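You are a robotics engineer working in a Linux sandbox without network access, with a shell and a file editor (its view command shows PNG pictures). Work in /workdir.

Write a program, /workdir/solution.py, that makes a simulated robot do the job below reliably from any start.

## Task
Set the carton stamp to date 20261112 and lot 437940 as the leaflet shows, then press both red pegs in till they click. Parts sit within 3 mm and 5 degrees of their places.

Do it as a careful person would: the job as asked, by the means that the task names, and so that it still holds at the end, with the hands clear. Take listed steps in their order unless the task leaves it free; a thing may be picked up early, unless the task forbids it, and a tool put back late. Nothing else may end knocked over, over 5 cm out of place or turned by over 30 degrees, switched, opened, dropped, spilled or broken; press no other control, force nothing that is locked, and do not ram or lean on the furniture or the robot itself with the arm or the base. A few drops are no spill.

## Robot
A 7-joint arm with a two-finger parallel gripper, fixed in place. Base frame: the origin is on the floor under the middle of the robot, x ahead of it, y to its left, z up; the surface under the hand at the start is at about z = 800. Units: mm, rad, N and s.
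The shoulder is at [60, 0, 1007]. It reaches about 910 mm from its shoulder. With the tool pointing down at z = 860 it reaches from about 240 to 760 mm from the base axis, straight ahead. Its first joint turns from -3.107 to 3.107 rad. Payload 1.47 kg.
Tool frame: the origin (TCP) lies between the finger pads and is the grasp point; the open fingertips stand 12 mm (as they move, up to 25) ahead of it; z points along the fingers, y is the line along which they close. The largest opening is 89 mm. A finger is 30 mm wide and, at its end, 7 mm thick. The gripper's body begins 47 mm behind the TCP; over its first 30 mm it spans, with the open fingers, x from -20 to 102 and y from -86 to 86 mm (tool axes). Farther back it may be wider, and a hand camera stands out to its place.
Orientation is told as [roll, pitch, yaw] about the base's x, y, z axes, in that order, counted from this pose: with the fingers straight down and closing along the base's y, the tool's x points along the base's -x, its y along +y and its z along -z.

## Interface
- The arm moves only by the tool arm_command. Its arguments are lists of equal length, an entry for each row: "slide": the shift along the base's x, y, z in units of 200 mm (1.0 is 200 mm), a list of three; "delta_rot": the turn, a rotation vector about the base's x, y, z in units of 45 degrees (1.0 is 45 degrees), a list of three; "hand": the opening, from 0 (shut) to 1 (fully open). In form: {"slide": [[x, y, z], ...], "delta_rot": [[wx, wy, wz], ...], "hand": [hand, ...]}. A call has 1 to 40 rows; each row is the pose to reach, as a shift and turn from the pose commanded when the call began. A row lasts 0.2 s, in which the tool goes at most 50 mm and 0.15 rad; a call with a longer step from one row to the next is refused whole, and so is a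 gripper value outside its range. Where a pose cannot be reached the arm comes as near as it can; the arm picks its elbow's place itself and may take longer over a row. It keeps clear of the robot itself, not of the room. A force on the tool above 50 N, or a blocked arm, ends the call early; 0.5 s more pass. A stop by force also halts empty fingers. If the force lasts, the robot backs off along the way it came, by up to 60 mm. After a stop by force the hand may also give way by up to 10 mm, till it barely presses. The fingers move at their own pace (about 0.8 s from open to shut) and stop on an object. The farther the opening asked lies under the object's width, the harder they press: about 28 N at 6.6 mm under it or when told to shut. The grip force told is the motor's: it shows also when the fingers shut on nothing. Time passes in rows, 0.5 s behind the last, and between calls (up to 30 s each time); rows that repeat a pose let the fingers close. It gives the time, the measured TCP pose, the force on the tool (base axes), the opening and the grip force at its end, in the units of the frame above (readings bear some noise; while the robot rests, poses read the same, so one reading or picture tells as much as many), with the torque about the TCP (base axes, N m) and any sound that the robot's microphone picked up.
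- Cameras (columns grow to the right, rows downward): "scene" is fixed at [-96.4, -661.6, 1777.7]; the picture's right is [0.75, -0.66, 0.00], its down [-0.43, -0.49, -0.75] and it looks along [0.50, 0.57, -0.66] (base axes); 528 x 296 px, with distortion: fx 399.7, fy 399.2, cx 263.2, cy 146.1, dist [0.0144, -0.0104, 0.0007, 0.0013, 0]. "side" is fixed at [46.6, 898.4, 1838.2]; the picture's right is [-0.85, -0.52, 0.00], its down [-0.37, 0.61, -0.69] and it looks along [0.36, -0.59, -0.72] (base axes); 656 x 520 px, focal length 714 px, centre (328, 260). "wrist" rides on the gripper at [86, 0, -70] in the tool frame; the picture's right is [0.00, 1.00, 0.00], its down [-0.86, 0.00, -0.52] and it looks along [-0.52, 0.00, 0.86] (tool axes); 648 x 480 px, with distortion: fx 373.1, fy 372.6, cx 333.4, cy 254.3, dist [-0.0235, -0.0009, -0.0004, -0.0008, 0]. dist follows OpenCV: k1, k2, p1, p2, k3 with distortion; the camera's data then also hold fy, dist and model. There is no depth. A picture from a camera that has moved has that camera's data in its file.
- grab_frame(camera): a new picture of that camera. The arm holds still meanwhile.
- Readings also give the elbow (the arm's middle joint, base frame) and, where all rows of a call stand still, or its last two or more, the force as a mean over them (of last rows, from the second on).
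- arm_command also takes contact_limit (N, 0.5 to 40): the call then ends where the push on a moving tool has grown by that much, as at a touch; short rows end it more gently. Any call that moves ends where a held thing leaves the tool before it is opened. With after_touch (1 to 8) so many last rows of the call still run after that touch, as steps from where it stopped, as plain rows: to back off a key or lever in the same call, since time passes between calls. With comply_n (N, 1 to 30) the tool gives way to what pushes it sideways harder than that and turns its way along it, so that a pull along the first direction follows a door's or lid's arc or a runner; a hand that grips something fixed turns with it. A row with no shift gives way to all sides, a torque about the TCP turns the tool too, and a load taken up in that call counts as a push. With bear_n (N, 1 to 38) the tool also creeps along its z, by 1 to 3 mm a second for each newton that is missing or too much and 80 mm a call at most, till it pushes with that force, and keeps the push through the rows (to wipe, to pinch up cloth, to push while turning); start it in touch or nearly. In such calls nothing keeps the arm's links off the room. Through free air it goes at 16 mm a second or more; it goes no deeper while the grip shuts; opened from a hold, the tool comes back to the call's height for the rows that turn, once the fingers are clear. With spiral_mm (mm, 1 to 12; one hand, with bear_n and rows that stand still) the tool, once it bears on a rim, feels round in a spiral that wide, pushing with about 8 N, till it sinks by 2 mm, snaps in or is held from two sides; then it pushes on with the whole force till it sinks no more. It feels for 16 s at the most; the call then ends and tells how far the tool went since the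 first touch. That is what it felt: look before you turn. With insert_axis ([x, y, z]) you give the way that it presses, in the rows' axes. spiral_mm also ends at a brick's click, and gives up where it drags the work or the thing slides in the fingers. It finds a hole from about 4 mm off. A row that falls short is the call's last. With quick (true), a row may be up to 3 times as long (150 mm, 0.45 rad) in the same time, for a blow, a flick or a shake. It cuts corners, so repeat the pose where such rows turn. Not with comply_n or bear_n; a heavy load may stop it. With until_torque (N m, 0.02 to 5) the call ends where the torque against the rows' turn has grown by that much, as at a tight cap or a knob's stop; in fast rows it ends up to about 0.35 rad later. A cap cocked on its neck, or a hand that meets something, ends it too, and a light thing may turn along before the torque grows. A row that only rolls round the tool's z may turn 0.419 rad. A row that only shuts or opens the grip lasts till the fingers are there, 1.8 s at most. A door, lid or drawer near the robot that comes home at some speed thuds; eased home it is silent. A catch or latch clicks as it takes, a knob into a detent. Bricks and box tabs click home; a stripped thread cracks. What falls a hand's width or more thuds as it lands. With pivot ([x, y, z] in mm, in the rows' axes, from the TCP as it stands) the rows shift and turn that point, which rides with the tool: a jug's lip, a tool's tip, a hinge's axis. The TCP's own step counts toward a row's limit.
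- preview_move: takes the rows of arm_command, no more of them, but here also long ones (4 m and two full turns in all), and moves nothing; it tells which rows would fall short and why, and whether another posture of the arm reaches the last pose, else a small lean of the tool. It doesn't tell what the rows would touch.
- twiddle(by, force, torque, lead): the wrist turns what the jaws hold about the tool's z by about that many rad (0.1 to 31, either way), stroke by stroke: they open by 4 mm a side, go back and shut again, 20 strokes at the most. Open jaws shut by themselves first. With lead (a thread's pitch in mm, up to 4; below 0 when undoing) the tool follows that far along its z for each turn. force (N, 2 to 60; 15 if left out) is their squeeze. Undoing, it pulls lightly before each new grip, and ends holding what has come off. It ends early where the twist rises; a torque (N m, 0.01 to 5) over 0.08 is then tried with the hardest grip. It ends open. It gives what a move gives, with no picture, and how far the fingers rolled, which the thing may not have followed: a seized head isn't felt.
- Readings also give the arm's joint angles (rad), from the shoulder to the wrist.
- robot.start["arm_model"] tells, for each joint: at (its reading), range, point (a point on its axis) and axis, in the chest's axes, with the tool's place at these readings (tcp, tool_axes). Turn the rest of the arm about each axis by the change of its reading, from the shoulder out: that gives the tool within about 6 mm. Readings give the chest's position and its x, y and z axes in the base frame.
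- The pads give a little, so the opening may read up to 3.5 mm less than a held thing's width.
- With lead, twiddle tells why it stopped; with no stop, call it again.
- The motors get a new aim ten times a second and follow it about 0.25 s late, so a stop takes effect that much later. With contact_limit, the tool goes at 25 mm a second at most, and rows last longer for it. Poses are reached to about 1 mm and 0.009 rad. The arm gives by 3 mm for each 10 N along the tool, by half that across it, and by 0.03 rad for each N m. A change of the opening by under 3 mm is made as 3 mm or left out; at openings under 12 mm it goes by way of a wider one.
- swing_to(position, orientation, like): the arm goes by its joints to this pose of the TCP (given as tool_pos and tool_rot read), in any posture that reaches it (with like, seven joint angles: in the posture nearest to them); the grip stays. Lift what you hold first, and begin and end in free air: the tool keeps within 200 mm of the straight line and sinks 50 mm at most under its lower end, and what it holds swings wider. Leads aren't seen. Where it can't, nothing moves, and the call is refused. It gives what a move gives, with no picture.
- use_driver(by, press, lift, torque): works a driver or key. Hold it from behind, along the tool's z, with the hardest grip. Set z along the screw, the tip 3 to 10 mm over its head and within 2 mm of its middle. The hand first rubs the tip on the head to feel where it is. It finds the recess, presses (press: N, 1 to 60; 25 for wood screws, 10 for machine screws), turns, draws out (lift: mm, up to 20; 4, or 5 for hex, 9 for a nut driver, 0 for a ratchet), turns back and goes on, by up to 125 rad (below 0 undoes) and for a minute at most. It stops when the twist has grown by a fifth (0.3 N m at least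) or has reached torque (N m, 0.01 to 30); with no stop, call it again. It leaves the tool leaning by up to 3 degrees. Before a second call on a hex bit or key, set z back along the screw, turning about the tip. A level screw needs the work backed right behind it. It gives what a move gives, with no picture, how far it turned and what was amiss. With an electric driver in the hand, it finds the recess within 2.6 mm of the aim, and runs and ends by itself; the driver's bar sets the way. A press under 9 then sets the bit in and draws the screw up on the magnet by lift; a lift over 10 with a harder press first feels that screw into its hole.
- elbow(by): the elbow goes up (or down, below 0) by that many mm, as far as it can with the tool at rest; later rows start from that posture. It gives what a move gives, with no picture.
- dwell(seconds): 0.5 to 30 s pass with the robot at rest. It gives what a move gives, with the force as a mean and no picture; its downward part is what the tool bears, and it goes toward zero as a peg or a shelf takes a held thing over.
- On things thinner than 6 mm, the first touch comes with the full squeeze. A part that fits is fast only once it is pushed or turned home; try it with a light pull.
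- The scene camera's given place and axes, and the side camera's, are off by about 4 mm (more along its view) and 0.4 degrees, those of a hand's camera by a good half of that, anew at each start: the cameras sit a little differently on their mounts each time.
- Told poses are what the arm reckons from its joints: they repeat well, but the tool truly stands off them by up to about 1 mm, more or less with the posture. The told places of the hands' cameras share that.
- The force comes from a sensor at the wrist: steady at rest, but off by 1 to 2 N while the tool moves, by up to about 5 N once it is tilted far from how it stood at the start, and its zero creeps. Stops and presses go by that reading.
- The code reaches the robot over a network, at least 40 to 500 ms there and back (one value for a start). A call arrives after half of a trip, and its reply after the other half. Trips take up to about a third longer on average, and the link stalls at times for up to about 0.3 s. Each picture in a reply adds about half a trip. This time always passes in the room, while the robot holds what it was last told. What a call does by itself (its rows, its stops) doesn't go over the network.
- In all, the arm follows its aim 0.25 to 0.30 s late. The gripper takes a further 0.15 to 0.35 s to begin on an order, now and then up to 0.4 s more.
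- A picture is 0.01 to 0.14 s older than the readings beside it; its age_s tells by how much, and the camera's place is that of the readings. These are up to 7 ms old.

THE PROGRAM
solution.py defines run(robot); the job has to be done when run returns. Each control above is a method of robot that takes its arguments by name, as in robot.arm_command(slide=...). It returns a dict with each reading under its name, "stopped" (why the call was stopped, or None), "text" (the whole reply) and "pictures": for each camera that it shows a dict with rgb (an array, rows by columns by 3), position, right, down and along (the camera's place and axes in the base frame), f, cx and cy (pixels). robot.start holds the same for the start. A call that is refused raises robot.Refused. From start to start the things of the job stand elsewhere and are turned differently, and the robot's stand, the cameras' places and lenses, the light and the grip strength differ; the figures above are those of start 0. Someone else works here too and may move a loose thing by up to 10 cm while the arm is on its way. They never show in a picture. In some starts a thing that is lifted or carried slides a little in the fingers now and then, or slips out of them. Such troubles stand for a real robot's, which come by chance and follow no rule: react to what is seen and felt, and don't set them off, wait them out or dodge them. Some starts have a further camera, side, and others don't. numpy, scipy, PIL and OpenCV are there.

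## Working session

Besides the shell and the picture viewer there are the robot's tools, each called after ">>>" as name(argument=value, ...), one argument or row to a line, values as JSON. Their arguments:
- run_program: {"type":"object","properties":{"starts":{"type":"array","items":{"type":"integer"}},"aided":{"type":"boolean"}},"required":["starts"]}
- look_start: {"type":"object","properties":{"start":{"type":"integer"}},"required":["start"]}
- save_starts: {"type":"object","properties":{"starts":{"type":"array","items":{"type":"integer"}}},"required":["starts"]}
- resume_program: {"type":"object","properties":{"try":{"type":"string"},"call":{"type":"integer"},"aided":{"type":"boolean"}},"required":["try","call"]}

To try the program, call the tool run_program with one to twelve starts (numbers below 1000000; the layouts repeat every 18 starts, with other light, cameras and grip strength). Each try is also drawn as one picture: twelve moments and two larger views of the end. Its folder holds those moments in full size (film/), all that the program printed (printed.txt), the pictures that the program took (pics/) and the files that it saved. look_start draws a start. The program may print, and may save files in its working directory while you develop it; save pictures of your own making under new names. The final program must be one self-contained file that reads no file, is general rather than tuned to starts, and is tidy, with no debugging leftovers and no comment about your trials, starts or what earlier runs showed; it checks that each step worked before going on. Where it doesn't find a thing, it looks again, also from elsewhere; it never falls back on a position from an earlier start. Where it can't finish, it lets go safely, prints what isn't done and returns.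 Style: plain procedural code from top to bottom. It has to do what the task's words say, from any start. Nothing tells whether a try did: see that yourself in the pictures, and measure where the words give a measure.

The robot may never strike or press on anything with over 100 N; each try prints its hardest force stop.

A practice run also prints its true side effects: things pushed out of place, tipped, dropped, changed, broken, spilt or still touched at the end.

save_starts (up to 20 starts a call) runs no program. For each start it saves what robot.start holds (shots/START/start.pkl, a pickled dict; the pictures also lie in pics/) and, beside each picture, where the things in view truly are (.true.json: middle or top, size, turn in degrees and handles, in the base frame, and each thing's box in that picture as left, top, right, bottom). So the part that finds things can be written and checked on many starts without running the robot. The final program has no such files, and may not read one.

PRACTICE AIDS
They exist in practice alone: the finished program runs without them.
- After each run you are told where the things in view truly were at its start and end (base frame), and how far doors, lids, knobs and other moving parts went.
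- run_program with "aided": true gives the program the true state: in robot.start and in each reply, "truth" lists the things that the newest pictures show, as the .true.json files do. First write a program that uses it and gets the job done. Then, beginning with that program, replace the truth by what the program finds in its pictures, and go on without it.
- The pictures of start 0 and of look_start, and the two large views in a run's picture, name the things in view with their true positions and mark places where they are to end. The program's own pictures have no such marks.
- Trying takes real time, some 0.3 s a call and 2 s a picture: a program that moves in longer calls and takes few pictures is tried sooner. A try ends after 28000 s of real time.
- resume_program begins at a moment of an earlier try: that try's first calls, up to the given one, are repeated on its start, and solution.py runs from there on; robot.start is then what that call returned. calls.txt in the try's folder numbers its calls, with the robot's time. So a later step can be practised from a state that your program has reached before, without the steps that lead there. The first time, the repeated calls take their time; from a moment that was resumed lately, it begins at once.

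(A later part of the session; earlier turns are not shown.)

```bash
cd /workdir && cat src/p1.py
```

```text
"""Sets the carton stamp to its date and lot and locks both rows with the red pegs.

Poses are 4 x 4 matrices in the base frame; lengths are in mm and angles in rad.
The frame's x runs along its rows and its y away from its label. A part's origin
is the foot of its shank, its z points to its head and its y to the top of its digit.
"""
from itertools import product
from types import SimpleNamespace as Record

import cv2
import numpy as np
from scipy.spatial.transform import Rotation

DATE = '20261112'
LOT = '437940'

TABLE = 800.0
PITCH = 24.0
DATE_ROW, LOT_ROW = 30.5, -25.5
SEAT = 5.0
RIM = 18.0
HOVER = 52.0
RELEASE = 8.0
PEG_TRAVEL = 7.0
SPARES = '58'
DOWN = np.diag([-1.0, 1.0, -1.0, 1.0])

# Shapes as boxes, each given by its lowest and its highest corner.
SHANK = [(-8.6, -12.55, 1.5), (8.6, 12.55, 13)]
LOT_BLOCK = [(-106, -39.5, 17.4), (-62, -11.5, 34)]
SHAPES = {
    'block': np.array([SHANK, [(-9.8, -14, 13), (9.8, 14, 28.8)]]),
    'peg': np.array([SHANK, [(-10, -14, 13), (10, 14, 20.7)], [(-6.5, -6.5, 20.7), (6.5, 6.5, 40)]]),
    'frame': np.array([[(-122, -59, 0), (122, 59, 17.4)], LOT_BLOCK]),
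    'leaflet': np.array([[(-210, 0, z), (210, 20 + z / 2, z + 19)] for z in range(0, 300, 19)]),
    'carton': np.array([[(-255, -6, 0), (255, 680, 108)]]),
    'board': np.array([[(-90, -70, 0), (90, 70, 7.5)]]),
}
LEAFLET_LEAN = np.radians(30)

# Outlines of the raised digits in tenths of a millimetre; a second or third outline is a hole.
UNDERLINE = '-70,-122 70,-122 70,-102 -70,-102'
DIGITS = {
    '0': ['-9,118 -30,108 -42,96 -52,79 -62,44 -62,10 -58,-17 -44,-48 -17,-69 7,-72 34,-59 51,-34 '
          '59,-5 60,43 53,73 39,97 12,117', '-1,81 15,70 24,35 21,-12 4,-34 -16,-27 -26,8 -26,35 -16,71'],
    '1': ['17,117 -17,117 -17,-74 17,-74'],
    '2': ['-43,109 -59,96 -59,53 -43,69 -28,80 -9,82 8,69 11,50 1,18 -64,-74 59,-74 59,-40 0,-40 '
          '34,11 46,58 39,86 22,107 7,114 -23,116'],
    '3': ['-17,119 -51,108 -51,76 -26,83 -2,81 10,67 8,53 -3,44 -25,40 -24,9 -1,6 12,-8 13,-23 -5,-40 '
          '-29,-38 -54,-26 -54,-61 -23,-73 9,-71 38,-50 49,-15 34,26 45,54 41,89 25,108'],
    '4': ['29,125 -67,10 -67,-15 9,-15 10,-74 46,-74 47,-16 65,-16 65,22 47,23 46,123'],
    '5': ['-44,119 -45,17 -19,18 1,13 14,2 17,-17 8,-31 -8,-40 -32,-38 -57,-25 -58,-60 -25,-73 11,-70 '
          '41,-48 52,-6 41,26 9,48 -11,52 -11,85 44,86 43,118'],
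    '6': ['14,117 -12,99 -38,68 -52,43 -62,-6 -49,-49 -31,-65 -7,-72 32,-62 47,-47 55,-25 50,11 34,30 '
          '13,39 -12,41 2,65 33,92', '-21,3 -7,7 12,3 21,-11 17,-32 2,-40 -14,-37 -27,-10'],
    '7': ['66,115 -60,115 -60,83 12,82 -49,-60 -20,-74'],
    '8': ['-4,118 -36,106 -53,84 -58,60 -42,23 -62,-18 -47,-55 -19,-71 1,-74 37,-63 59,-31 59,-4 40,25 '
          '59,57 54,84 38,106', '-12,5 11,5 25,-15 14,-38 -5,-41 -22,-30 -26,-13',
          '-10,82 10,82 23,65 16,47 -3,41 -21,54'],
    '9': ['3,114 -35,103 -48,91 -58,50 -52,32 -36,12 9,-1 -1,-20 -36,-51 -14,-75 8,-59 38,-24 55,12 '
          '60,43 56,69 44,92 33,104', '-21,72 -5,81 13,76 22,66 23,44 5,35 -12,38 -24,52'],
}

# Colours as ranges of log(R/G) and log(G/B), counted from the cream of the type blocks.
COLOURS = {
    'block': (-0.07, 0.09, -0.05, 0.13),
    'peg': (0.55, 4.0, -0.5, 0.5),
    'brass': (0.0, 0.4, 0.42, 1.2),
    'blue': (-3.0, -0.25, -3.0, -0.3),
    'wood': (0.25, 0.55, 0.1, 0.42),
    'card': (0.1, 0.28, 0.1, 0.35),
    'paper': (-0.07, 0.3, -0.09, 1.2),
}
BRASS = np.array([0.165, 0.575])

# The height map's corner, cell size and (columns, rows).
MAP_CORNER = np.array([-300.0, -1000.0])
MAP_CELL = 1.5
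MAP_SIZE = (1060, 1330)

world = Record()


class Stuck(Exception):
    """The job can't go on."""


# ---------------------------------------------------------------- geometry

def pose(shift=(0, 0, 0), turn=(0, 0, 0)):
    """One pose, or a stack of them, from shifts and rotation vectors."""
    shift, turn = np.broadcast_arrays(np.asarray(shift, float), np.asarray(turn, float))
    result = np.zeros(shift.shape[:-1] + (4, 4))
    result[..., :3, :3] = Rotation.from_rotvec(turn.copy()).as_matrix()
    result[..., :3, 3] = shift
    result[..., 3, 3] = 1
    return result


def place(poses, points):
    return np.asarray(points, float) @ np.swapaxes(poses[..., :3, :3], -1, -2) + poses[..., None, :3, 3]


def raised(poses, height):
    return pose((0, 0, height)) @ poses


def turn_between(start, end):
    return Rotation.from_matrix(end[..., :3, :3] @ np.swapaxes(start[..., :3, :3], -1, -2)).as_rotvec()


def length(vectors):
    return np.linalg.norm(vectors, axis=-1)


def corners(box):
    return np.array(list(product(*np.transpose(box))), float)


def middle(thing):
    return place(thing.pose, [(0, 0, 15)])[0]


def pocket_pose(pocket):
    return world.frame.pose @ pose(((pocket[1] - 4) * PITCH, pocket[0], SEAT))


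def fingertip(opening):
    return np.interp(opening, [28, 36, 44, 60, 89], [25.1, 24.5, 23.6, 21, 12.4])


def lean(poses):
    """The angle between a pose's z and straight up."""
    return np.arccos(np.clip(poses[..., 2, 2], -1, 1))


def new_thing(kind, where, digit=None):
    return Record(kind=kind, pose=where, digit=digit, boxes=SHAPES[kind], known=True, sure=True,
                  pocket=None, sightings=[], failures=0)


def doubt(part, point):
    """Keeps no more of a part than that it lies about at a point."""
    part.pose, part.boxes = pose(point - (0, 0, 15)), np.array([[(-19, -19, 0), (19, 19, 31)]])
    part.known, part.sure, part.digit, part.pocket = False, False, None, None


def things():
    return [thing for thing in (world.frame, world.leaflet) if thing] + world.parts


def loose_parts():
    return [part for part in world.parts if not part.pocket and part is not world.held]


def forget(part):
    world.parts = [other for other in world.parts if other is not part]


def outlines(digit):
    return [np.array([point.split(',') for point in text.split()], float) / 10
            for text in [UNDERLINE] + DIGITS[digit]]


def along_loop(points, spacing):
    """Points spread along a closed polygon, each with the direction of its side."""
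    points = np.asarray(points, float)
    samples = []
    for start, end in zip(points, np.roll(points, -1, 0)):
        count = max(1, int(length(end - start) / spacing))
        for share in (np.arange(count) + 1) / (count + 1):
            samples.append(np.r_[start + share * (end - start), (end - start) / length(end - start)])
    return samples


def along_rectangle(x0, x1, y0, y1, z, spacing):
    return along_loop([(x0, y0, z), (x1, y0, z), (x1, y1, z), (x0, y1, z)], spacing)


def model_edges(kind, digit):
    """Points on the edges of a thing that show in pictures, with their directions."""
    if (kind, digit) in world.edges:
        return world.edges[kind, digit]
    edges = []
    if kind == 'frame':
        edges += along_rectangle(-122, 122, -59, 59, 17.4, 5) + along_rectangle(-122, 122, -59, 59, 0.3, 8)
        edges += along_rectangle(-75.3, 75.3, -56.3, -43, 17.8, 5) + along_rectangle(-106, -62, -39.5, -11.5, 34, 5)
        for y, first in ((DATE_ROW, 0), (LOT_ROW, 2)):
            for x in (np.arange(first, 9) - 4) * PITCH:
                edges += along_rectangle(x - 9, x + 9, y - 13, y + 13, 17.4, 6)
    elif kind == 'leaflet':
        edges += along_loop([(-210, 0, 0), (210, 0, 0), (210, 0, 303), (-210, 0, 303)], 10)
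    else:
        for (x0, y0, z0), (x1, y1, z1) in SHAPES[kind][:2]:
            edges += along_rectangle(x0, x1, y0, y1, z0, 3.2)
            edges += [np.r_[x, y, z, 0, 0, 1] for x in (x0, x1) for y in (y0, y1) for z in np.arange(z0 + 2, z1 - 1, 3)]
        edges += along_rectangle(x0, x1, y0, y1, z1, 3.2)
    if kind == 'peg':
        edges += along_loop([(7.5 * np.cos(a), 7.5 * np.sin(a), 39.4) for a in np.arange(0, 6.2, np.pi / 10)], 3)
    if digit:
        for outline in outlines(digit):
            edges += along_loop(np.c_[outline, np.full(len(outline), 29.6)], 2.5)
    world.edges[kind, digit] = np.array(edges)
    return world.edges[kind, digit]


# ---------------------------------------------------------------- pictures

def make_view(picture, fingers=None):
    """An undistorted picture with its camera. Only the wrist's pictures have fingers."""
    lens = np.array([[picture['f'], 0, picture['cx']], [0, picture.get('fy', picture['f']), picture['cy']], [0, 0, 1]])
    rgb = np.ascontiguousarray(picture['rgb'])
    maps = cv2.initUndistortRectifyMap(lens, np.array(picture.get('dist', [0] * 5), float), None, lens,
                                       rgb.shape[1::-1], cv2.CV_32FC1)
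    rgb = cv2.GaussianBlur(cv2.remap(rgb, *maps, cv2.INTER_CUBIC, borderMode=cv2.BORDER_REPLICATE), (0, 0), 0.6)
    axes = Rotation.from_matrix(np.c_[picture['right'], picture['down'], picture['along']])
    return Record(rgb=rgb, lens=lens, pose=pose(picture['position'], axes.as_rotvec()), fingers=fingers)


def finger_shape(tool, opening):
    tip, inner = fingertip(opening), opening / 2
    boxes = np.array([[(-15, inner, tip - 14), (15, inner + 7.5, tip)],
                      [(-15, inner, -25), (15, inner + 14, tip - 11)],
                      [(-18, inner, -32), (18, inner + 27, -12)],
                      [(-18, inner, -55), (18, inner + 45, -28)]])
    return Record(pose=tool, boxes=np.vstack([boxes, np.sort(boxes * (1, -1, 1), axis=1)]))


def camera(view):
    return view.pose @ world.camera_error if view.fingers else view.pose


def projection(view):
    return view.lens @ np.linalg.inv(camera(view))[:3]


def project(view, points):
    matrix = projection(view)
    seen = points @ matrix[:, :3].T + matrix[:, 3]
    return np.where(seen[..., 2:] > 10, seen[..., :2] / np.maximum(seen[..., 2:], 10), -1e4)


def in_picture(view, pixels, margin):
    return ((pixels > margin) & (pixels < np.array(view.rgb.shape[1::-1]) - 1 - margin)).all(-1)


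def pixel_on_level(view, pixel, level):
    eye = camera(view)
    ray = eye[:3, :3] @ np.linalg.solve(view.lens, np.r_[pixel, 1])
    return eye[:3, 3] + ray * (level - eye[2, 3]) / min(ray[2], -0.05)


def flatten(view, image, plane, cell, size):
    """Resamples an image of the view onto a grid in the x-y plane of a pose."""
    warp = projection(view) @ plane[:, [0, 1, 3]] @ np.diag([cell, cell, 1])
    return cv2.warpPerspective(image, warp, size, flags=cv2.INTER_LINEAR | cv2.WARP_INVERSE_MAP)


def silhouette(view, shapes, grow):
    mask = np.zeros(view.rgb.shape[:2], np.uint8)
    for shape in shapes:
        for box in shape.boxes:
            points = corners(box + [[-grow], [grow]])
            points = (points[:, None, None] * 2 + points[:, None] + points).reshape(-1, 3) / 4
            pixels = project(view, place(shape.pose, points))
            pixels = pixels[pixels[:, 0] != -1e4]
            if len(pixels) > 2:
                cv2.fillConvexPoly(mask, cv2.convexHull(pixels.round().astype(np.int32)), 1)
    return mask


def hidden(view, points):
    """Which points lie behind a known thing or a finger."""
    result = np.zeros(len(points), bool)
    for shape in [thing for thing in things() if thing.known] + [view.fingers]:
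        local = place(np.linalg.inv(shape.pose), np.vstack([points, camera(view)[:3, 3]]))
        start, ray = local[:-1], local[-1] - local[:-1] + 1e-9
        near = (shape.boxes[:, None, 0] + 0.2 - start) / ray
        far = (shape.boxes[:, None, 1] - 0.2 - start) / ray
        result |= (np.minimum(near, far).max(2).clip(0) < np.maximum(near, far).min(2).clip(None, 1)).any(0)
    return result


def chroma(rgb):
    logs = np.log(rgb.astype(np.float32) + 2)
    return logs[..., :2] - logs[..., 1:]


def colour_mask(view, colour):
    ratios = chroma(cv2.GaussianBlur(view.rgb, (0, 0), 0.7)) - world.cream.astype(np.float32)
    red_low, red_high, yellow_low, yellow_high = COLOURS[colour]
    mask = cv2.inRange(ratios, (red_low, yellow_low), (red_high, yellow_high)) > 0
    mask &= (view.rgb.max(2) > 28) & (view.rgb[..., 2] < 251)
    return cv2.morphologyEx(mask.astype(np.uint8), cv2.MORPH_OPEN, np.ones((3, 3), np.uint8))


def disc(radius):
    return cv2.getStructuringElement(cv2.MORPH_ELLIPSE, (2 * int(radius) + 1,) * 2)


def blobs(mask, least):
    count, _, stats, centres = cv2.connectedComponentsWithStats(mask)
    return [(centres[i], stats[i, 4]) for i in range(1, count) if stats[i, 4] >= least]


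# ---------------------------------------------------------------- fitting shapes to pictures

def gather_evidence(probes, views):
    """Pairs each probe (points, colour, weight) with a map of each view that is high on that colour."""
    evidence = []
    for view in views:
        clear = 1.0 - silhouette(view, [view.fingers] if view.fingers else [], 1.5)
        for points, colour, weight in probes:
            mask = cv2.morphologyEx(colour_mask(view, colour), cv2.MORPH_CLOSE, disc(3))
            image = cv2.GaussianBlur(weight * (2.0 * mask - 1) * clear, (0, 0), 1.5)
            evidence.append((view, points, image.astype(np.float32)))
    return evidence


def climb(poses, evidence, steps, keep):
    """Moves many guessed poses about till their probe points show the right colours; best first."""
    def score(guesses):
        return sum(cv2.remap(image, project(view, place(guesses, points)).astype(np.float32), None,
                             cv2.INTER_LINEAR).mean(1) for view, points, image in evidence)

    scores = score(poses)
    for turn in range(100):
        best = np.argsort(-scores)[:max(keep, int(400 * 0.96 ** turn))]
        poses, scores = poses[best], scores[best]
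        jumps = world.random.normal(size=(len(poses), 6)) * steps * 0.978 ** turn
        tried = pose(poses[:, :3, 3] + jumps[:, :3], jumps[:, 3:]) @ pose(-poses[:, :3, 3]) @ poses
        tried_scores = score(tried)
        better = tried_scores > scores
        poses[better], scores[better] = tried[better], tried_scores[better]
    best = np.argsort(-scores)
    return poses[best], scores[best]


def find_edges(view, thing, reach):
    """For each visible edge point: its normal in the picture, the edge found along it, its strength."""
    edges = model_edges(thing.kind, thing.digit)
    points = place(thing.pose, edges[:, :3])
    pixels = project(view, points)
    along = project(view, place(thing.pose, edges[:, :3] + edges[:, 3:])) - pixels
    visible = in_picture(view, pixels, 3 + reach) & (length(along) > 0.2) & ~hidden(view, points)
    if not visible.any():
        return np.zeros((0, 3)), np.zeros((0, 2)), np.zeros(0), np.zeros(0)
    pixels, along = pixels[visible], along[visible] / length(along[visible])[:, None]
    normal = along[:, ::-1] * (-1, 1)
    offsets = np.arange(-reach - 1, reach + 1.01, 0.5)
    profile = 0.0
    for side in (-1.2, 0, 1.2):
        grid = pixels[:, None] + offsets[:, None] * normal[:, None] + side * along[:, None]
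        profile = profile + cv2.remap(view.rgb, grid.astype(np.float32), None, cv2.INTER_LINEAR) / 3
    slope = length(profile[:, 2:] - profile[:, :-2])
< truncated lines 357-398 >
...w), 20)


# ---------------------------------------------------------------- reading digits

def digit_templates():
    """Each digit's face at every 10 degrees, as normalised rows over a 35 mm square."""
    grid = np.stack(np.meshgrid(np.arange(35) - 17.0, np.arange(35) - 17.0), -1)
    faces, masks = [], []
    for digit in DIGITS:
        face = np.ones((500, 500), np.float32)
        for index, outline in enumerate(outlines(digit)):
            cv2.fillPoly(face, [np.round(outline * 10 + 250).astype(np.int32)], float(index > 1))
        face = cv2.GaussianBlur(face, (0, 0), 8)
        for angle in np.radians(np.arange(0, 360, 10)):
            local = grid @ pose(turn=(0, 0, angle))[:2, :2]
            mask = (abs(local) < (9, 13.5)).all(-1).ravel()
            values = cv2.remap(face, (local * 10 + 250).astype(np.float32), None, cv2.INTER_LINEAR).ravel()
            values = (values - values[mask].mean()) * mask
            faces.append(values / length(values))
            masks.append(mask)
    return np.array(faces, np.float32), np.array(masks[:36], np.float32)


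def match_digits(windows):
    """Correlation of 35 mm windows with every digit at every angle."""
    faces, masks = world.templates
    windows = windows.reshape(len(windows), -1).astype(np.float32)
    count = masks.sum(1)
    spread = np.sqrt(np.maximum(windows ** 2 @ masks.T - (windows @ masks.T) ** 2 / count, 25 * count))
    return (windows @ faces.T).reshape(-1, 10, 36) / spread[:, None]


def standing_blocks(view):
    """Digits that face up in a view, as (digit, yaw, middle of the face)."""
    corner = pixel_on_level(view, view.lens[:2, 2], TABLE + 29.5) - (450, 450, 0)
    masked = silhouette(view, [view.fingers] + [world.leaflet] * bool(world.leaflet), 1)
    cream = flatten(view, 255 * colour_mask(view, 'block') * (1 - masked), pose(corner), 1, (900, 900))
    grey = flatten(view, view.rgb[..., 1], pose(corner), 1, (900, 900))
    ink = (grey < 0.6 * cv2.dilate(grey, np.ones((7, 7), np.uint8))).astype(np.float32)
    cream = cv2.morphologyEx(cream, cv2.MORPH_CLOSE, np.ones((7, 7), np.uint8))
    likely = (cv2.blur(cream, (17, 17)) > 200) & (cv2.blur(ink, (13, 13)) > 0.17)
    rows, columns = np.nonzero(likely[17:-17, 17:-17])
    if not len(rows):
        return []
    windows = np.lib.stride_tricks.sliding_window_view(grey, (35, 35))
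    scores = np.vstack([match_digits(windows[rows[i:i + 2000], columns[i:i + 2000]]).reshape(-1, 360)
                        for i in range(0, len(rows), 2000)])
    best, result = scores.max(1), []
    while best.max() > 0.72:
        i = best.argmax()
        digit, angle = divmod(scores[i].argmax(), 36)
        result.append((str(digit), np.radians(10 * angle), corner + (columns[i] + 17, rows[i] + 17, 0)))
        best[np.hypot(rows - rows[i], columns - columns[i]) < 16] = 0
    return result


def face_reading(part, views):
    """The digit on a part's head in the views that face it: (digit, turned by half a turn, score)."""
    scores = []
    face = part.pose @ pose((0, 0, 29.5))
    for view in views:
        sight = camera(view)[:3, 3] - face[:3, 3]
        points = place(face, list(product((-6, 0, 6), (-10, 0, 10), [0])))
        clear = in_picture(view, project(view, points), 3) & ~hidden(view, points)
        if sight @ face[:3, 2] > 0.35 * length(sight) and clear.all():
            grey = flatten(view, view.rgb[..., 1], face @ pose((-19, -19, 0)), 1, (39, 39))
            windows = np.lib.stride_tricks.sliding_window_view(grey, (35, 35)).reshape(-1, 35, 35)
            scores.append(match_digits(windows)[:, :, ::18].max(0))
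    if not scores:
        return None, False, 0.0
    scores = np.mean(scores, 0)
    digit, turned = divmod(scores.argmax(), 2)
    return str(digit), bool(turned), scores.max()


# ---------------------------------------------------------------- finding things

def find_frame(views):
    """The frame's rough pose, from its blue LOT block and its brass; None where it doesn't show."""
    lot = np.mean(LOT_BLOCK, 0)
    guesses = [pose(pixel_on_level(view, centre, TABLE + lot[2]), (0, 0, yaw)) @ pose(-lot)
               for view in views
               for centre, _ in blobs(cv2.morphologyEx(colour_mask(view, 'blue'), cv2.MORPH_CLOSE, disc(3)), 12)
               for yaw in np.arange(0, 6.2, np.pi / 18)]
    guesses = [guess for guess in guesses if length(guess[:2, 3]) < 1100]
    if not guesses:
        return None
    brass = [(x, y, RIM) for x in np.linspace(-116, 116, 13) for y in (2, 53)]
    brass += [(x, y, RIM) for x in (-116, 116) for y in (-53, -35, -15, 15, 35)]
    around = np.array(along_rectangle(-134, 134, -71, 71, 9, 20))[:, :3]
    blue = list(product((-102, -84, -66), (-36, -15), [34]))
    probes = [(brass, 'brass', 1.0), (around, 'brass', -1.0), (blue, 'blue', 0.5)]
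    poses, scores = climb(np.array(guesses), gather_evidence(probes, views), (5, 5, 0, 0, 0, 0.06), 20)
    print('find_frame', poses[0][:2, 3].round(), scores[0].round(2), len(views))  #D
    return poses[0] if scores[0] > 0.7 else None


def balance_colours(views):
    points = place(world.frame.pose, [(x, y, RIM) for x in range(-100, 101, 10) for y in (0, 5, 52)])
    samples = []
    for view in views:
        pixels = project(view, points)
        columns, rows = pixels[in_picture(view, pixels, 2) & ~hidden(view, points)].round().astype(int).T
        samples += list(chroma(view.rgb[rows, columns]))
    world.cream = np.median(samples, 0) - BRASS


def find_furniture(views):
    """Finds what the hand has to keep clear of: the leaflet, the nearer carton and the two boards."""
    def guesses(reaches, yaws):
        return np.array([pose(world.shoulder * (1, 1, 0), (0, 0, bearing)) @ pose((reach, 0, TABLE), (0, 0, yaw))
                         for reach in reaches for bearing in np.arange(-1.2, 2.2, 50 / reach) for yaw in yaws])

    def best(poses, colour, inside, around):
        evidence = gather_evidence([(inside, colour, 1.0), (around, colour, -1.0)], views)
        return climb(poses, evidence, (16, 16, 0, 0, 0, 0.07), 40)

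    poses, scores = best(
        guesses(range(560, 1050, 45), np.arange(-2.4, -0.7, 0.2)) @ pose(turn=(-LEAFLET_LEAN, 0, 0)), 'paper',
        [(x, 0, 8) for x in range(-200, 201, 25)] + list(product((-200, 200), [0], range(30, 200, 25))),
        [(x, -12, -7) for x in range(-200, 201, 25)] + list(product((-222, 222), [0], range(5, 175, 25))))
    print('leaflet', poses[0][:2, 3].round(), scores[0].round(2))  #D
    if scores[0] > 1.5:
        world.leaflet = new_thing('leaflet', poses[0])
        refine(world.leaflet, views, (8, 8, 0, 0, 0, 0.04), (9, 6, 4, 3))
    poses, scores = best(
        guesses(range(500, 1050, 55), np.arange(-1.6, 1.7, 0.25)), 'card',
        list(product(range(-235, 236, 47), [2], (12, 90))) + list(product((-235, 235), range(20, 200, 30), [100])),
        list(product(range(-235, 236, 25), [-12], [0])) + list(product((-258, 258), range(0, 200, 30), [100])))
    print('carton', poses[0][:2, 3].round(), scores[0].round(2))  #D
    world.furniture = [new_thing('carton', poses[0])] if scores[0] > 1.0 else []
    spread = guesses(range(300, 950, 50), np.arange(0, 3.1, 0.35))
    for _ in range(2):
        poses, scores = best(spread, 'wood', np.array(along_rectangle(-86, 86, -66, 66, 6, 15))[:, :3],
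                             np.array(along_rectangle(-94, 94, -74, 74, 3, 15))[:, :3])
        print('board', poses[0][:2, 3].round(), scores[0].round(2))  #D
        if scores[0] > 1.5:
            world.furniture.append(new_thing('board', poses[0]))
        spread = spread[length(spread[:, :2, 3] - poses[0][:2, 3]) > 250]


def coloured_share(part, view, mask):
    """How much of a part shows its colour where it should be; None where the view can't tell."""
    points = place(part.pose, list(product((-6, 0, 6), (-9, 0, 9), (8, 17))))
    pixels = project(view, points)
    others = [view.fingers] + [thing for thing in things() if thing is not part and thing.kind != 'frame']
    if not in_picture(view, pixels, 12).all():
        return None
    columns, rows = pixels.round().astype(int).T
    clear = silhouette(view, others, 1)[rows, columns] == 0
    return mask[rows, columns][clear].mean() if clear.mean() > 0.6 else None


def crossing(sightings):
    """The point nearest to the lines of sight (view, point), and the widest miss."""
    across, aims = [np.diag([0, 0, 0.002])], [sightings[-1][1]]
    for view, point in sightings:
        ray = point - camera(view)[:3, 3]
        across.append(np.eye(3) - np.outer(ray, ray) / (ray @ ray))
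        aims.append(point)
    centre = np.linalg.solve(sum(across), sum(a @ b for a, b in zip(across, aims)))
    return centre, max(length(a @ (centre - b)) for a, b in zip(across, aims))


def fit_share(thing, view):
    """How well a thing fits a view where it is thought to be; it is left there."""
    before = thing.pose
    share = refine(thing, [view], (1, 1, 0, 0, 0, 0.03), (3, 2, 1.5))
    thing.pose = before
    return share


def note_standing_blocks(view):
    for digit, yaw, face in standing_blocks(view):
        tops = [place(part.pose, [(0, 0, 29.5 if part.known else 15)])[0] for part in world.parts]
        near = [part for part, top in zip(world.parts, tops) if part.kind == 'block'
                and length(pixel_on_level(view, project(view, top), face[2]) - face) < (14 if part.known else 24)]
        if any(part.pocket or part is world.held or part.sure and lean(part.pose) > 0.1 and fit_share(part, view) > 0.6
               for part in near):
            continue
        block = new_thing('block', pose(face, (0, 0, yaw)) @ pose((0, 0, -29.5)), digit)
        block.sightings = [(view, face)]
        same = [part for part in near if part.digit == digit and length(turn_between(part.pose, block.pose)) < 0.5]
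        if same:
            top, miss = crossing(same[0].sightings[-3:] + block.sightings)
            if miss < 2.5:
                block.sightings = same[0].sightings[-3:] + block.sightings
                block.pose = pose(top, (0, 0, yaw)) @ pose((0, 0, -29.5))
        others = [part for part in world.parts if all(part is not other for other in near)]
        before, world.parts = world.parts, others + [block]
        spread = (2, 2, 2, 0.05, 0.05, 0.15) if len(block.sightings) > 1 else (2, 2, 0, 0, 0, 0.15)
        share = refine(block, [seen for seen, _ in block.sightings], spread, (3, 2.5, 2, 1.5))
        block.sure = share > 0.68 and lean(block.pose) < 0.09
        block.share = share  #D
        if share < 0.4:
            world.parts = before
        elif same:
            vars(same[0]).update(vars(block), failures=same[0].failures)
            world.parts = others + same[:1]


def note_other_parts(view, masks):
    """Adds what has a part's colour but is no known part; it has yet to be examined."""
    explained = silhouette(view, [view.fingers] + [thing for thing in things() if thing.kind != 'frame'], 3)
    label = Record(pose=world.frame.pose, boxes=np.array([[(-76, -57, 17), (76, -42, 18)], LOT_BLOCK]))
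    explained |= silhouette(view, [label], 2)
    for kind, mask in masks.items():
        for centre, area in blobs(cv2.morphologyEx(mask * (1 - explained), cv2.MORPH_OPEN, disc(4)), 100):
            point = pixel_on_level(view, centre, TABLE + 14)
            area *= ((point - camera(view)[:3, 3]) @ camera(view)[:3, 2] / view.lens[0, 0]) ** 2
            fresh = all(part.known or length(middle(part) - point) > 28 for part in world.parts)
            if fresh and 300 < area < 3500 and in_picture(view, centre, 20) and 250 < length(point[:2]) < 1000:
                world.parts.append(new_thing(kind, None))
                doubt(world.parts[-1], point)


def notice(views):
    """Brings the list of loose parts up to date with new pictures."""
    masks = [{kind: cv2.morphologyEx(colour_mask(view, kind), cv2.MORPH_CLOSE, disc(3)) for kind in ('block', 'peg')}
             for view in views]
    for view in views:
        note_standing_blocks(view)
    for view, mask in zip(views, masks):
        note_other_parts(view, mask)
    for part in loose_parts():
        shares = [coloured_share(part, view, mask[part.kind]) for view, mask in zip(views, masks)]
        shares = [share for share in shares if share is not None]
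        if shares and np.mean(shares[-2:]) < (0.35 if part.known else 0.15):
            print('gone', part.kind, part.digit, middle(part).round(), np.round(shares, 2))  #D
            forget(part)


def identify(part, views):
    """Finds the pose of a part that may lie any way from close views of it; False if none fits."""
    centre = middle(part)
    sightings = []
    for view in views:
        others = [view.fingers] + [thing for thing in things() if thing is not part and thing.kind != 'frame']
        mask = cv2.morphologyEx(colour_mask(view, part.kind), cv2.MORPH_CLOSE, disc(5))
        mask = cv2.morphologyEx(mask * (1 - silhouette(view, others, 0.5)), cv2.MORPH_OPEN, disc(5))
        points = [pixel_on_level(view, pixel, centre[2]) for pixel, _ in blobs(mask, 400)]
        sightings += [(view, point) for point in sorted(points, key=lambda p: length(p - centre))[:1]
                      if length(point - centre) < 45]
    if len(sightings) < 2:
        return False
    centre = crossing(sightings)[0]
    part.boxes, part.digit, part.known, part.sightings = SHAPES[part.kind], None, True, []
    half = np.array([0, 0, 15 if part.kind == 'block' else 17.5])
    inner = np.vstack([corners(box + [[1.3], [-1.3]]) for box in part.boxes]) - half
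    probes = gather_evidence([(inner, part.kind, 1.0)], views)
    starts = []
    for rest in np.pi / 2 * np.array([(0, 0, 0), (2, 0, 0), (1, 0, 0), (0, 1, 0)]):
        guesses = pose(centre, np.outer(np.arange(0, 6.28, np.pi / 36), (0, 0, 1))) @ pose(turn=rest)
        level = climb(guesses, probes, (1.5, 1.5, 1.5, 0, 0, 0.08), 20)[0]
        leaning = climb(level, probes, (1, 1, 1, 0.12, 0.12, 0.08), 20)[0]
        for found in (level[0], leaning[0]):
            for flip in range(2 if part.kind == 'block' else 1):
                starts.append(found @ pose(turn=(flip * np.pi, 0, 0)) @ pose(-half))
    results = []
    for part.pose in starts:
        quality = refine(part, views, (3, 3, 3, 0.15, 0.15, 0.15), (6, 4, 3, 2, 1.5))
        reading = face_reading(part, views) if part.kind == 'block' else (None, False, 0.0)
        results.append((quality + 0.3 * max(0, reading[2] - 0.5), quality, part.pose, reading))
    _, quality, part.pose, (digit, turned, score) = max(results, key=lambda result: result[0])
    print('identify', part.kind, digit, round(score, 2), np.round(sorted([r[0] for r in results])[::-1][:5], 2), middle(part).round(1), part.pose[2, :3].round(2))  #D
    if score > 0.75:
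        part.digit, part.pose = digit, part.pose @ pose(turn=(0, 0, np.pi * turned))
        refine(part, views, (1, 1, 1, 0.05, 0.05, 0.05), (2, 1.5))
    part.sure = quality > 0.42
    return part.sure
```

```bash
cd /workdir && cat src/p2.py
```

```text
# ---------------------------------------------------------------- the arm

def read_arm_model(start):
    model, chest = start['arm_model'], np.array(start['chest position'])
    axes = np.array(model['axis'])
    world.arm = Record(at=np.array(model['at']), axes=axes / length(axes)[:, None], points=model['point'] + chest,
                       tool=pose(model['tcp'] + chest, Rotation.from_matrix(np.transpose(model['tool_axes'])).as_rotvec()))
    world.shoulder = world.arm.points[0]


def forward(joints):
    """Tool poses for rows of joint angles, with the joints' axes and points."""
    arm, moved = world.arm, np.tile(np.eye(4), (len(joints), 1, 1))
    axes, points = [], []
    for angles, at, axis, point in zip(joints.T, arm.at, arm.axes, arm.points):
        axes.append(moved[:, :3, :3] @ axis)
        points.append(place(moved, [point])[:, 0])
        moved = moved @ pose(point, np.outer(angles - at, axis)) @ pose(-point)
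    return moved @ arm.tool, np.stack(axes, 1), np.stack(points, 1)


def inverse(tools):
    """Joint angles with the elbow up for tool poses, and which poses are within easy reach."""
    tools = np.reshape(tools, (-1, 4, 4))
    wrist = tools[:, :3, 3] - 200 * tools[:, :3, 2] - world.shoulder
    joints = np.tile([0, 0.4, 0, 1.5, 0, 1.1, 0], (len(tools), 1))
    joints[:, 0] = np.arctan2(wrist[:, 1], wrist[:, 0])
    joints[:, 6] = joints[:, 0] - np.arctan2(tools[:, 1, 1], tools[:, 0, 1]) - np.pi / 2
    free = [0, 1, 3, 4, 5, 6]
    for _ in range(14):
        reached, axes, points = forward(joints)
        miss = np.c_[tools[:, :3, 3] - reached[:, :3, 3], 200 * turn_between(reached, tools)]
        slopes = np.concatenate([np.cross(axes, reached[:, None, :3, 3] - points), 200 * axes], 2)[:, free]
        step = np.linalg.solve(slopes @ slopes.transpose(0, 2, 1) + 40 * np.eye(6), slopes @ miss[..., None])[..., 0]
        joints[:, free] += step / np.maximum(1, abs(step).max(1, keepdims=True) / 0.6)
        joints[:, :6] = np.clip(joints[:, :6], [-2.5, -1, 0, 0.3, -2.2, 0.1], [2.5, 1.9, 0, 2.7, 2.2, 2.6])
    joints[:, 6] = (joints[:, 6] + np.pi) % (2 * np.pi) - np.pi
    stretch = length(points[:, 5] - points[:, 0])
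    return joints, (length(miss) < 1) & (stretch < 641) & (joints[:, 5] > 0.3) & (abs(joints[:, 6]) < 2.7)


def within_reach(tools, hover):
    """Like inverse, but the poses also have to be reached from straight above."""
    tools = np.reshape(tools, (-1, 4, 4))
    joints, easy = inverse(np.vstack([tools, raised(tools, hover)]))
    return joints[:len(tools)], easy[:len(tools)] & easy[len(tools):]


def note(reply):
    world.reply = reply
    world.tool = pose(reply['tool_pos'], Rotation.from_euler('xyz', reply['tool_rot']).as_rotvec()) @ DOWN
    if world.held:
        world.held.pose = world.tool @ world.grip


def look():
    view = make_view(world.robot.grab_frame(camera='wrist')['pictures']['wrist'])
    world.tool = view.pose @ np.linalg.inv(world.mount)
    view.fingers = finger_shape(world.tool, world.reply['grip_width'])
    if world.held:
        world.held.pose = world.tool @ world.grip
    world.looks += 1  #D
    return view


def between(start, end, step):
    """Poses from after start to end, at most step mm and 0.14 rad apart."""
    shift, turn = end[:3, 3] - start[:3, 3], turn_between(start, end)
    count = int(max(length(shift) / step, length(turn) / 0.14)) + 1
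    shares = np.arange(1, count + 1)[:, None] / count
    return list(pose(start[:3, 3] + shares * shift, shares * turn) @ pose(-start[:3, 3]) @ start)


def follow(way, step=40, **options):
    """Moves along straight lines through the poses; False if the tool was stopped or fell short."""
    base = world.tool
    rows = np.array([row for start, end in zip([base] + list(way), way) for row in between(start, end, step)])
    for first in range(0, len(rows), 40):
        part = rows[first:first + 40]
        note(world.robot.arm_command(slide=((part[:, :3, 3] - base[:3, 3]) / 200).tolist(),
                                     delta_rot=(turn_between(base, part) / (np.pi / 4)).tolist(),
                                     hand=[world.opening / 89] * len(part), **options))
        base = part[-1]
        if world.reply['stopped'] or length(world.tool[:3, 3] - base[:3, 3]) > 5:
            log('SHORT', world.reply['stopped'], (world.tool[:3, 3] - base[:3, 3]).round(1), world.reply['force'], world.reply['joint angles'])  #D
            return False
    return True


def settle(goal):
    """Takes out what the tool still stands off a pose."""
    for _ in range(2):
        if length(world.tool[:2, 3] - goal[:2, 3]) > 0.4 or length(turn_between(world.tool, goal)) > 0.012:
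            follow([goal])


def set_opening(opening):
    world.opening = opening
    note(world.robot.arm_command(slide=[[0, 0, 0]], delta_rot=[[0, 0, 0]], hand=[opening / 89]))


# ---------------------------------------------------------------- keeping clear

def to_cells(points):
    return np.round((points[..., :2] - MAP_CORNER) / MAP_CELL).astype(np.int32)


def height_map(without=None, grow=0):
    """The top of everything on the table but one thing; of the frame only the LOT block is left out."""
    heights = np.full(MAP_SIZE[::-1], TABLE + 2, np.float32)
    solids = [place(thing.pose, corners(box + [[-0.8], [0.8]])) for thing in world.furniture + things()
              for box in (thing.boxes if thing is not without else thing.boxes[:thing.kind == 'frame'])]
    for points in sorted(solids, key=lambda points: points[:, 2].max()):
        cv2.fillConvexPoly(heights, cv2.convexHull(to_cells(points)), float(points[:, 2].max()))
    return cv2.dilate(heights, disc(grow / MAP_CELL))


def surface_points(box, spacing):
    grid = np.array(list(product(*[np.linspace(low, high, int((high - low) / spacing) + 2) for low, high in zip(*box)])))
    return grid[((grid == box[0]) | (grid == box[1])).any(1)]


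def hand_points(opening):
    """Points on the fingers, the gripper's body, its camera and the wrist, in the tool's frame."""
    opening = round(opening)
    if opening not in world.hands:
        spread = 52 + opening / 2
        body = np.array([[(-25, -spread, -80), (25, spread, -45)], [(-25, -54, -150), (40, 54, -45)],
                         [(-60, -20, -121), (-25, 20, -78)], [(40, -19, -101), (111, 19, -63)],
                         [(-42, -42, -190), (42, 42, -150)], [(-62, -62, -310), (62, 62, -190)]], float)
        world.hands[opening] = np.vstack([surface_points(box, 5) for box in finger_shape(None, opening).boxes]
                                         + [surface_points(box, 11) for box in body[:4]]
                                         + [surface_points(box, 22) for box in body[4:]])
    return world.hands[opening]


def clearance(tools, points, heights):
    """The least height of the tool's points over what is under them."""
    points = place(tools, points)
    cells = to_cells(points).clip(0, np.array(MAP_SIZE) - 1)
    return (points[..., 2] - heights[cells[..., 1], cells[..., 0]]).min()


def withdrawn(tool, level):
    """The pose raised to a level, and drawn toward the robot as far as its reach asks."""
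    if level <= tool[2, 3]:
        return tool
    inward = (world.shoulder - tool[:3, 3]) * (1, 1, 0)
    options = pose(np.outer(np.arange(0, 200, 10), inward / length(inward))) @ raised(tool, level - tool[2, 3])
    return options[inverse(options)[1].argmax()]


def joint_way(start, end):
    return forward(np.linspace(start, end, int(abs(end - start).max() / 0.03) + 2))[0]


def travel(goal):
    """Goes to a pose in free air, as high over the table as the way needs; False if it isn't reached.

    The empty hand swings, which also sets the elbow right; a held part is carried low and slowly.
    """
    heights = height_map(world.held, 12)
    points = hand_points(max(world.opening, world.reply['grip_width']))
    if world.held:
        points = np.vstack([points] + [place(world.grip, surface_points(box, 8)) for box in world.held.boxes])
    lowest = min(world.tool[2, 3], goal[2, 3])
    for lift in (0, 15, 35, 60, 90, 130, 180, 240, 310):
        start, end = withdrawn(world.tool, lowest + lift), withdrawn(goal, lowest + lift)
        joints = inverse([start, end])[0]
        if world.held:
            way = joint_way(*joints)
            way[:, 2, 3] = np.linspace(start[2, 3], end[2, 3], len(way))
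            if clearance(way, points, heights) > 6:
                gaps = np.maximum(length(np.diff(way[:, :3, 3], axis=0)) / 28,
                                  length(turn_between(way[:-1], way[1:])) / 0.135).cumsum()
                marks = np.searchsorted(gaps, np.arange(0.8, gaps[-1], 0.8))
                return follow([start] * (start is not world.tool) + list(way[marks]) + [end, goal], 35)
        elif start is world.tool or clearance(joint_way(*joints), points, heights) > 8:
            if start is not world.tool:
                follow([start])
            if clearance(joint_way(np.array(world.reply['joint angles']), joints[1]), points, heights) > 8:
                turn = Rotation.from_matrix((end @ DOWN)[:3, :3]).as_euler('xyz')
                note(world.robot.swing_to(position=end[:3, 3].tolist(), orientation=turn.tolist(), like=joints[1].tolist()))
                if world.reply['stopped'] or length(world.tool[:3, 3] - end[:3, 3]) > 6:
                    log('SWING SHORT', world.reply['text'])  #D
                    return False
                return end is goal or follow([goal])
    log('NO WAY', world.tool[:3, 3].round(), goal[:3, 3].round())  #D
    return False


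# ---------------------------------------------------------------- planning grasps

def all_grasps(kind):
    """Ways to hold a thing by its head: the tool's pose in the thing's frame, the width, a cost."""
    if kind in world.grasps:
        return world.grasps[kind]
    head = SHAPES[kind][1]
    size = head[1] - head[0]
    filling = head[0] + size * list(product(np.arange(0.05, 1, 0.1), repeat=3))
    grasps = []
    for quarter, angle in product(range(4), np.radians(np.arange(-180, 180, 10))):
        aimed = pose(head.mean(0), (0, 0, quarter * np.pi / 2)) @ pose(turn=(0, angle, 0)) @ DOWN
        local = place(np.linalg.inv(aimed), filling)
        width, face = size[1 - quarter % 2], size[2] * size[quarter % 2]
        for side, depth in product((0, -4.5, 4.5, -9, 9), (-3.5, -1, 1.3, 3.5, 6, 9)):
            area = face * np.mean((abs(local[:, 0] - side) < 14) & (local[:, 2] < depth))
            if area > min(100, 0.55 * face):
                cost = 2 * max(0, 1 - area / min(face, 230)) + 0.015 * abs(side)
                grasps.append(Record(pose=aimed @ pose((side, 0, depth - fingertip(width))), width=width,
                                     lengthwise=quarter % 2 == 0, cost=cost))
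    world.grasps[kind] = grasps
    return grasps


def usable_grasps(thing):
    """The grasps that the hand can take a thing with where it is, each with its opening and cost."""
    grasps = all_grasps(thing.kind)
    tools = thing.pose @ np.array([grasp.pose for grasp in grasps])
    upper = np.nonzero((lean(tools @ DOWN) < 1.12) & (abs(tools[:, 2, 1]) < 0.7))[0]
    joints, easy = within_reach(tools[upper], HOVER)
    tight, roomy = height_map(thing), height_map(thing, 3)
    usable = []
    for index, angles in zip(upper[easy], joints[easy]):
        grasp, tool = grasps[index], tools[index]
        cost = grasp.cost + 1.5 * lean(tool @ DOWN) + 0.08 * abs(angles[6] - world.reply['joint angles'][6])
        cost += max(0, abs(angles[6]) - 2.3)
        for gap, heights, extra in ((13, roomy, 0), (9, roomy, 0.4), (7, tight, 1.2)):
            if clearance(tool, hand_points(grasp.width + gap), heights) > 0.5:
                usable.append(Record(**{**vars(grasp), 'cost': cost + extra}, opening=grasp.width + gap))
                break
    return usable


def choose(thing, grasps, targets, target_costs, seen_from=0):
    """The cheapest pair of a grasp and a target pose where the hand can let go; None if there is none."""
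    if not len(grasps) or not len(targets):
        return None
    tools = targets[:, None] @ np.array([grasp.pose for grasp in grasps])
    leans = lean(tools @ DOWN)
    costs = np.array(target_costs)[:, None] + [grasp.cost for grasp in grasps] + 1.5 * leans
    costs += seen_from * (tools[..., :3, 0] @ world.frame.pose[:3, 0] < 0)
    rows, columns = np.nonzero((leans < 1.12) & (abs(tools[..., 2, 1]) < 0.3))
    order = np.argsort(costs[rows, columns])
    heights = height_map(thing)
    for first in range(0, min(len(order), 20000), 250):
        chunk = order[first:first + 250]
        for index in chunk[within_reach(tools[rows[chunk], columns[chunk]], HOVER)[1]]:
            grasp, target = grasps[columns[index]], targets[rows[index]]
            if clearance(target @ grasp.pose, hand_points(grasp.width + RELEASE), heights) > 0.3:
                return Record(grasp=grasp, target=target)
    return None


def pocket_targets(part, pocket):
    """The poses in which a part may sit in a pocket: a peg fits either way round."""
    return pocket_pose(pocket) @ pose(turn=[(0, 0, 0), (0, 0, np.pi)][:1 + (part.kind == 'peg')])


def resting_places(part):
    """Poses on the bare table for a part, with costs: upright, else lying with its head toward the robot."""
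    bare = (height_map(part) < TABLE + 3).astype(np.uint8)
    room = cv2.distanceTransform(bare, cv2.DIST_L2, 5) * MAP_CELL
    spots = []
    for spot in np.array(list(product(np.arange(-100, 800, 30.0), np.arange(-700, 700, 30.0)))):
        reach, free = length(spot - world.shoulder[:2]), room[tuple(to_cells(spot)[::-1])]
        if 350 < reach < 670 and free > 40 and cv2.pointPolygonTest(world.worktop, spot.tolist(), False) > 0:
            way = length(spot - middle(part)[:2]) + length(spot - world.frame.pose[:2, 3])
            spots.append((way / 700 + abs(reach - 510) / 300 + max(0, 75 - free) / 35, *spot))
    targets, costs = [], []
    for cost, x, y in sorted(spots)[:16]:
        for yaw in np.arange(0, 6.2, np.pi / 6):
            targets.append(pose((x, y, TABLE), (0, 0, yaw)))
            costs.append(cost + 0.2 * length(turn_between(targets[-1], world.frame.pose)))
        if lean(part.pose) > 0.8:
            bearing = np.arctan2(y - world.shoulder[1], x - world.shoulder[0])
            for yaw, quarter in product((0, -0.6, 0.6), range(4)):
                height = part.boxes[1, 1, quarter % 2]
                targets.append(pose((x, y, TABLE + height), (0, 0, bearing + yaw)) @ pose(turn=(0, -np.pi / 2, 0))
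                               @ pose((0, 0, -15), (0, 0, quarter * np.pi / 2)))
                costs.append(cost + 10 + abs(yaw))
    return np.array(targets), costs


def viewpoints(target, distance, count):
    """Tool poses whose camera sees a point past the fingers, from as many sides as can be reached."""
    options = [(heading, tilt, spin, far) for heading in np.arange(0, 6.2, np.pi / 6) for tilt in (0.2, 0.5, 0.8)
               for spin in (0, np.pi / 2, -np.pi / 2, np.pi) for far in (distance, distance * 1.35)]
    eyes = np.array([pose(target, (0, 0, heading)) @ pose(turn=(0, tilt, 0)) @ pose((0, 0, far), (0, 0, spin))
                     @ pose(turn=(np.pi - 0.15, 0, 0)) for heading, tilt, spin, far in options])
    tools = eyes @ np.linalg.inv(world.mount)
    joints, easy = inverse(tools)
    heights, points = height_map(world.held, 15), hand_points(45)
    easy &= lean(tools @ DOWN) < 0.9
    easy[easy] = [clearance(tool, points, heights) > 45 for tool in tools[easy]]
    merit = np.array([-0.3 * (far > distance) + 0.1 * tilt for _, tilt, _, far in options])
    sights = (eyes[:, :3, 3] - target) / length(eyes[:, :3, 3] - target)[:, None]
    apart, last, chosen = -1.5 * np.arccos(sights[:, 2]), np.array(world.reply['joint angles']), []
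    while easy.any() and len(chosen) < count:
        best = np.where(easy, apart + merit - 0.08 * abs(joints - last).max(1), -99).argmax()
        angles = length(sights - sights[best]) + 0.12 * length(turn_between(eyes[best], eyes))
        apart, last = np.minimum(apart, angles) if chosen else angles, joints[best]
        easy[best] = False
        chosen.append(tools[best])
    return chosen
```

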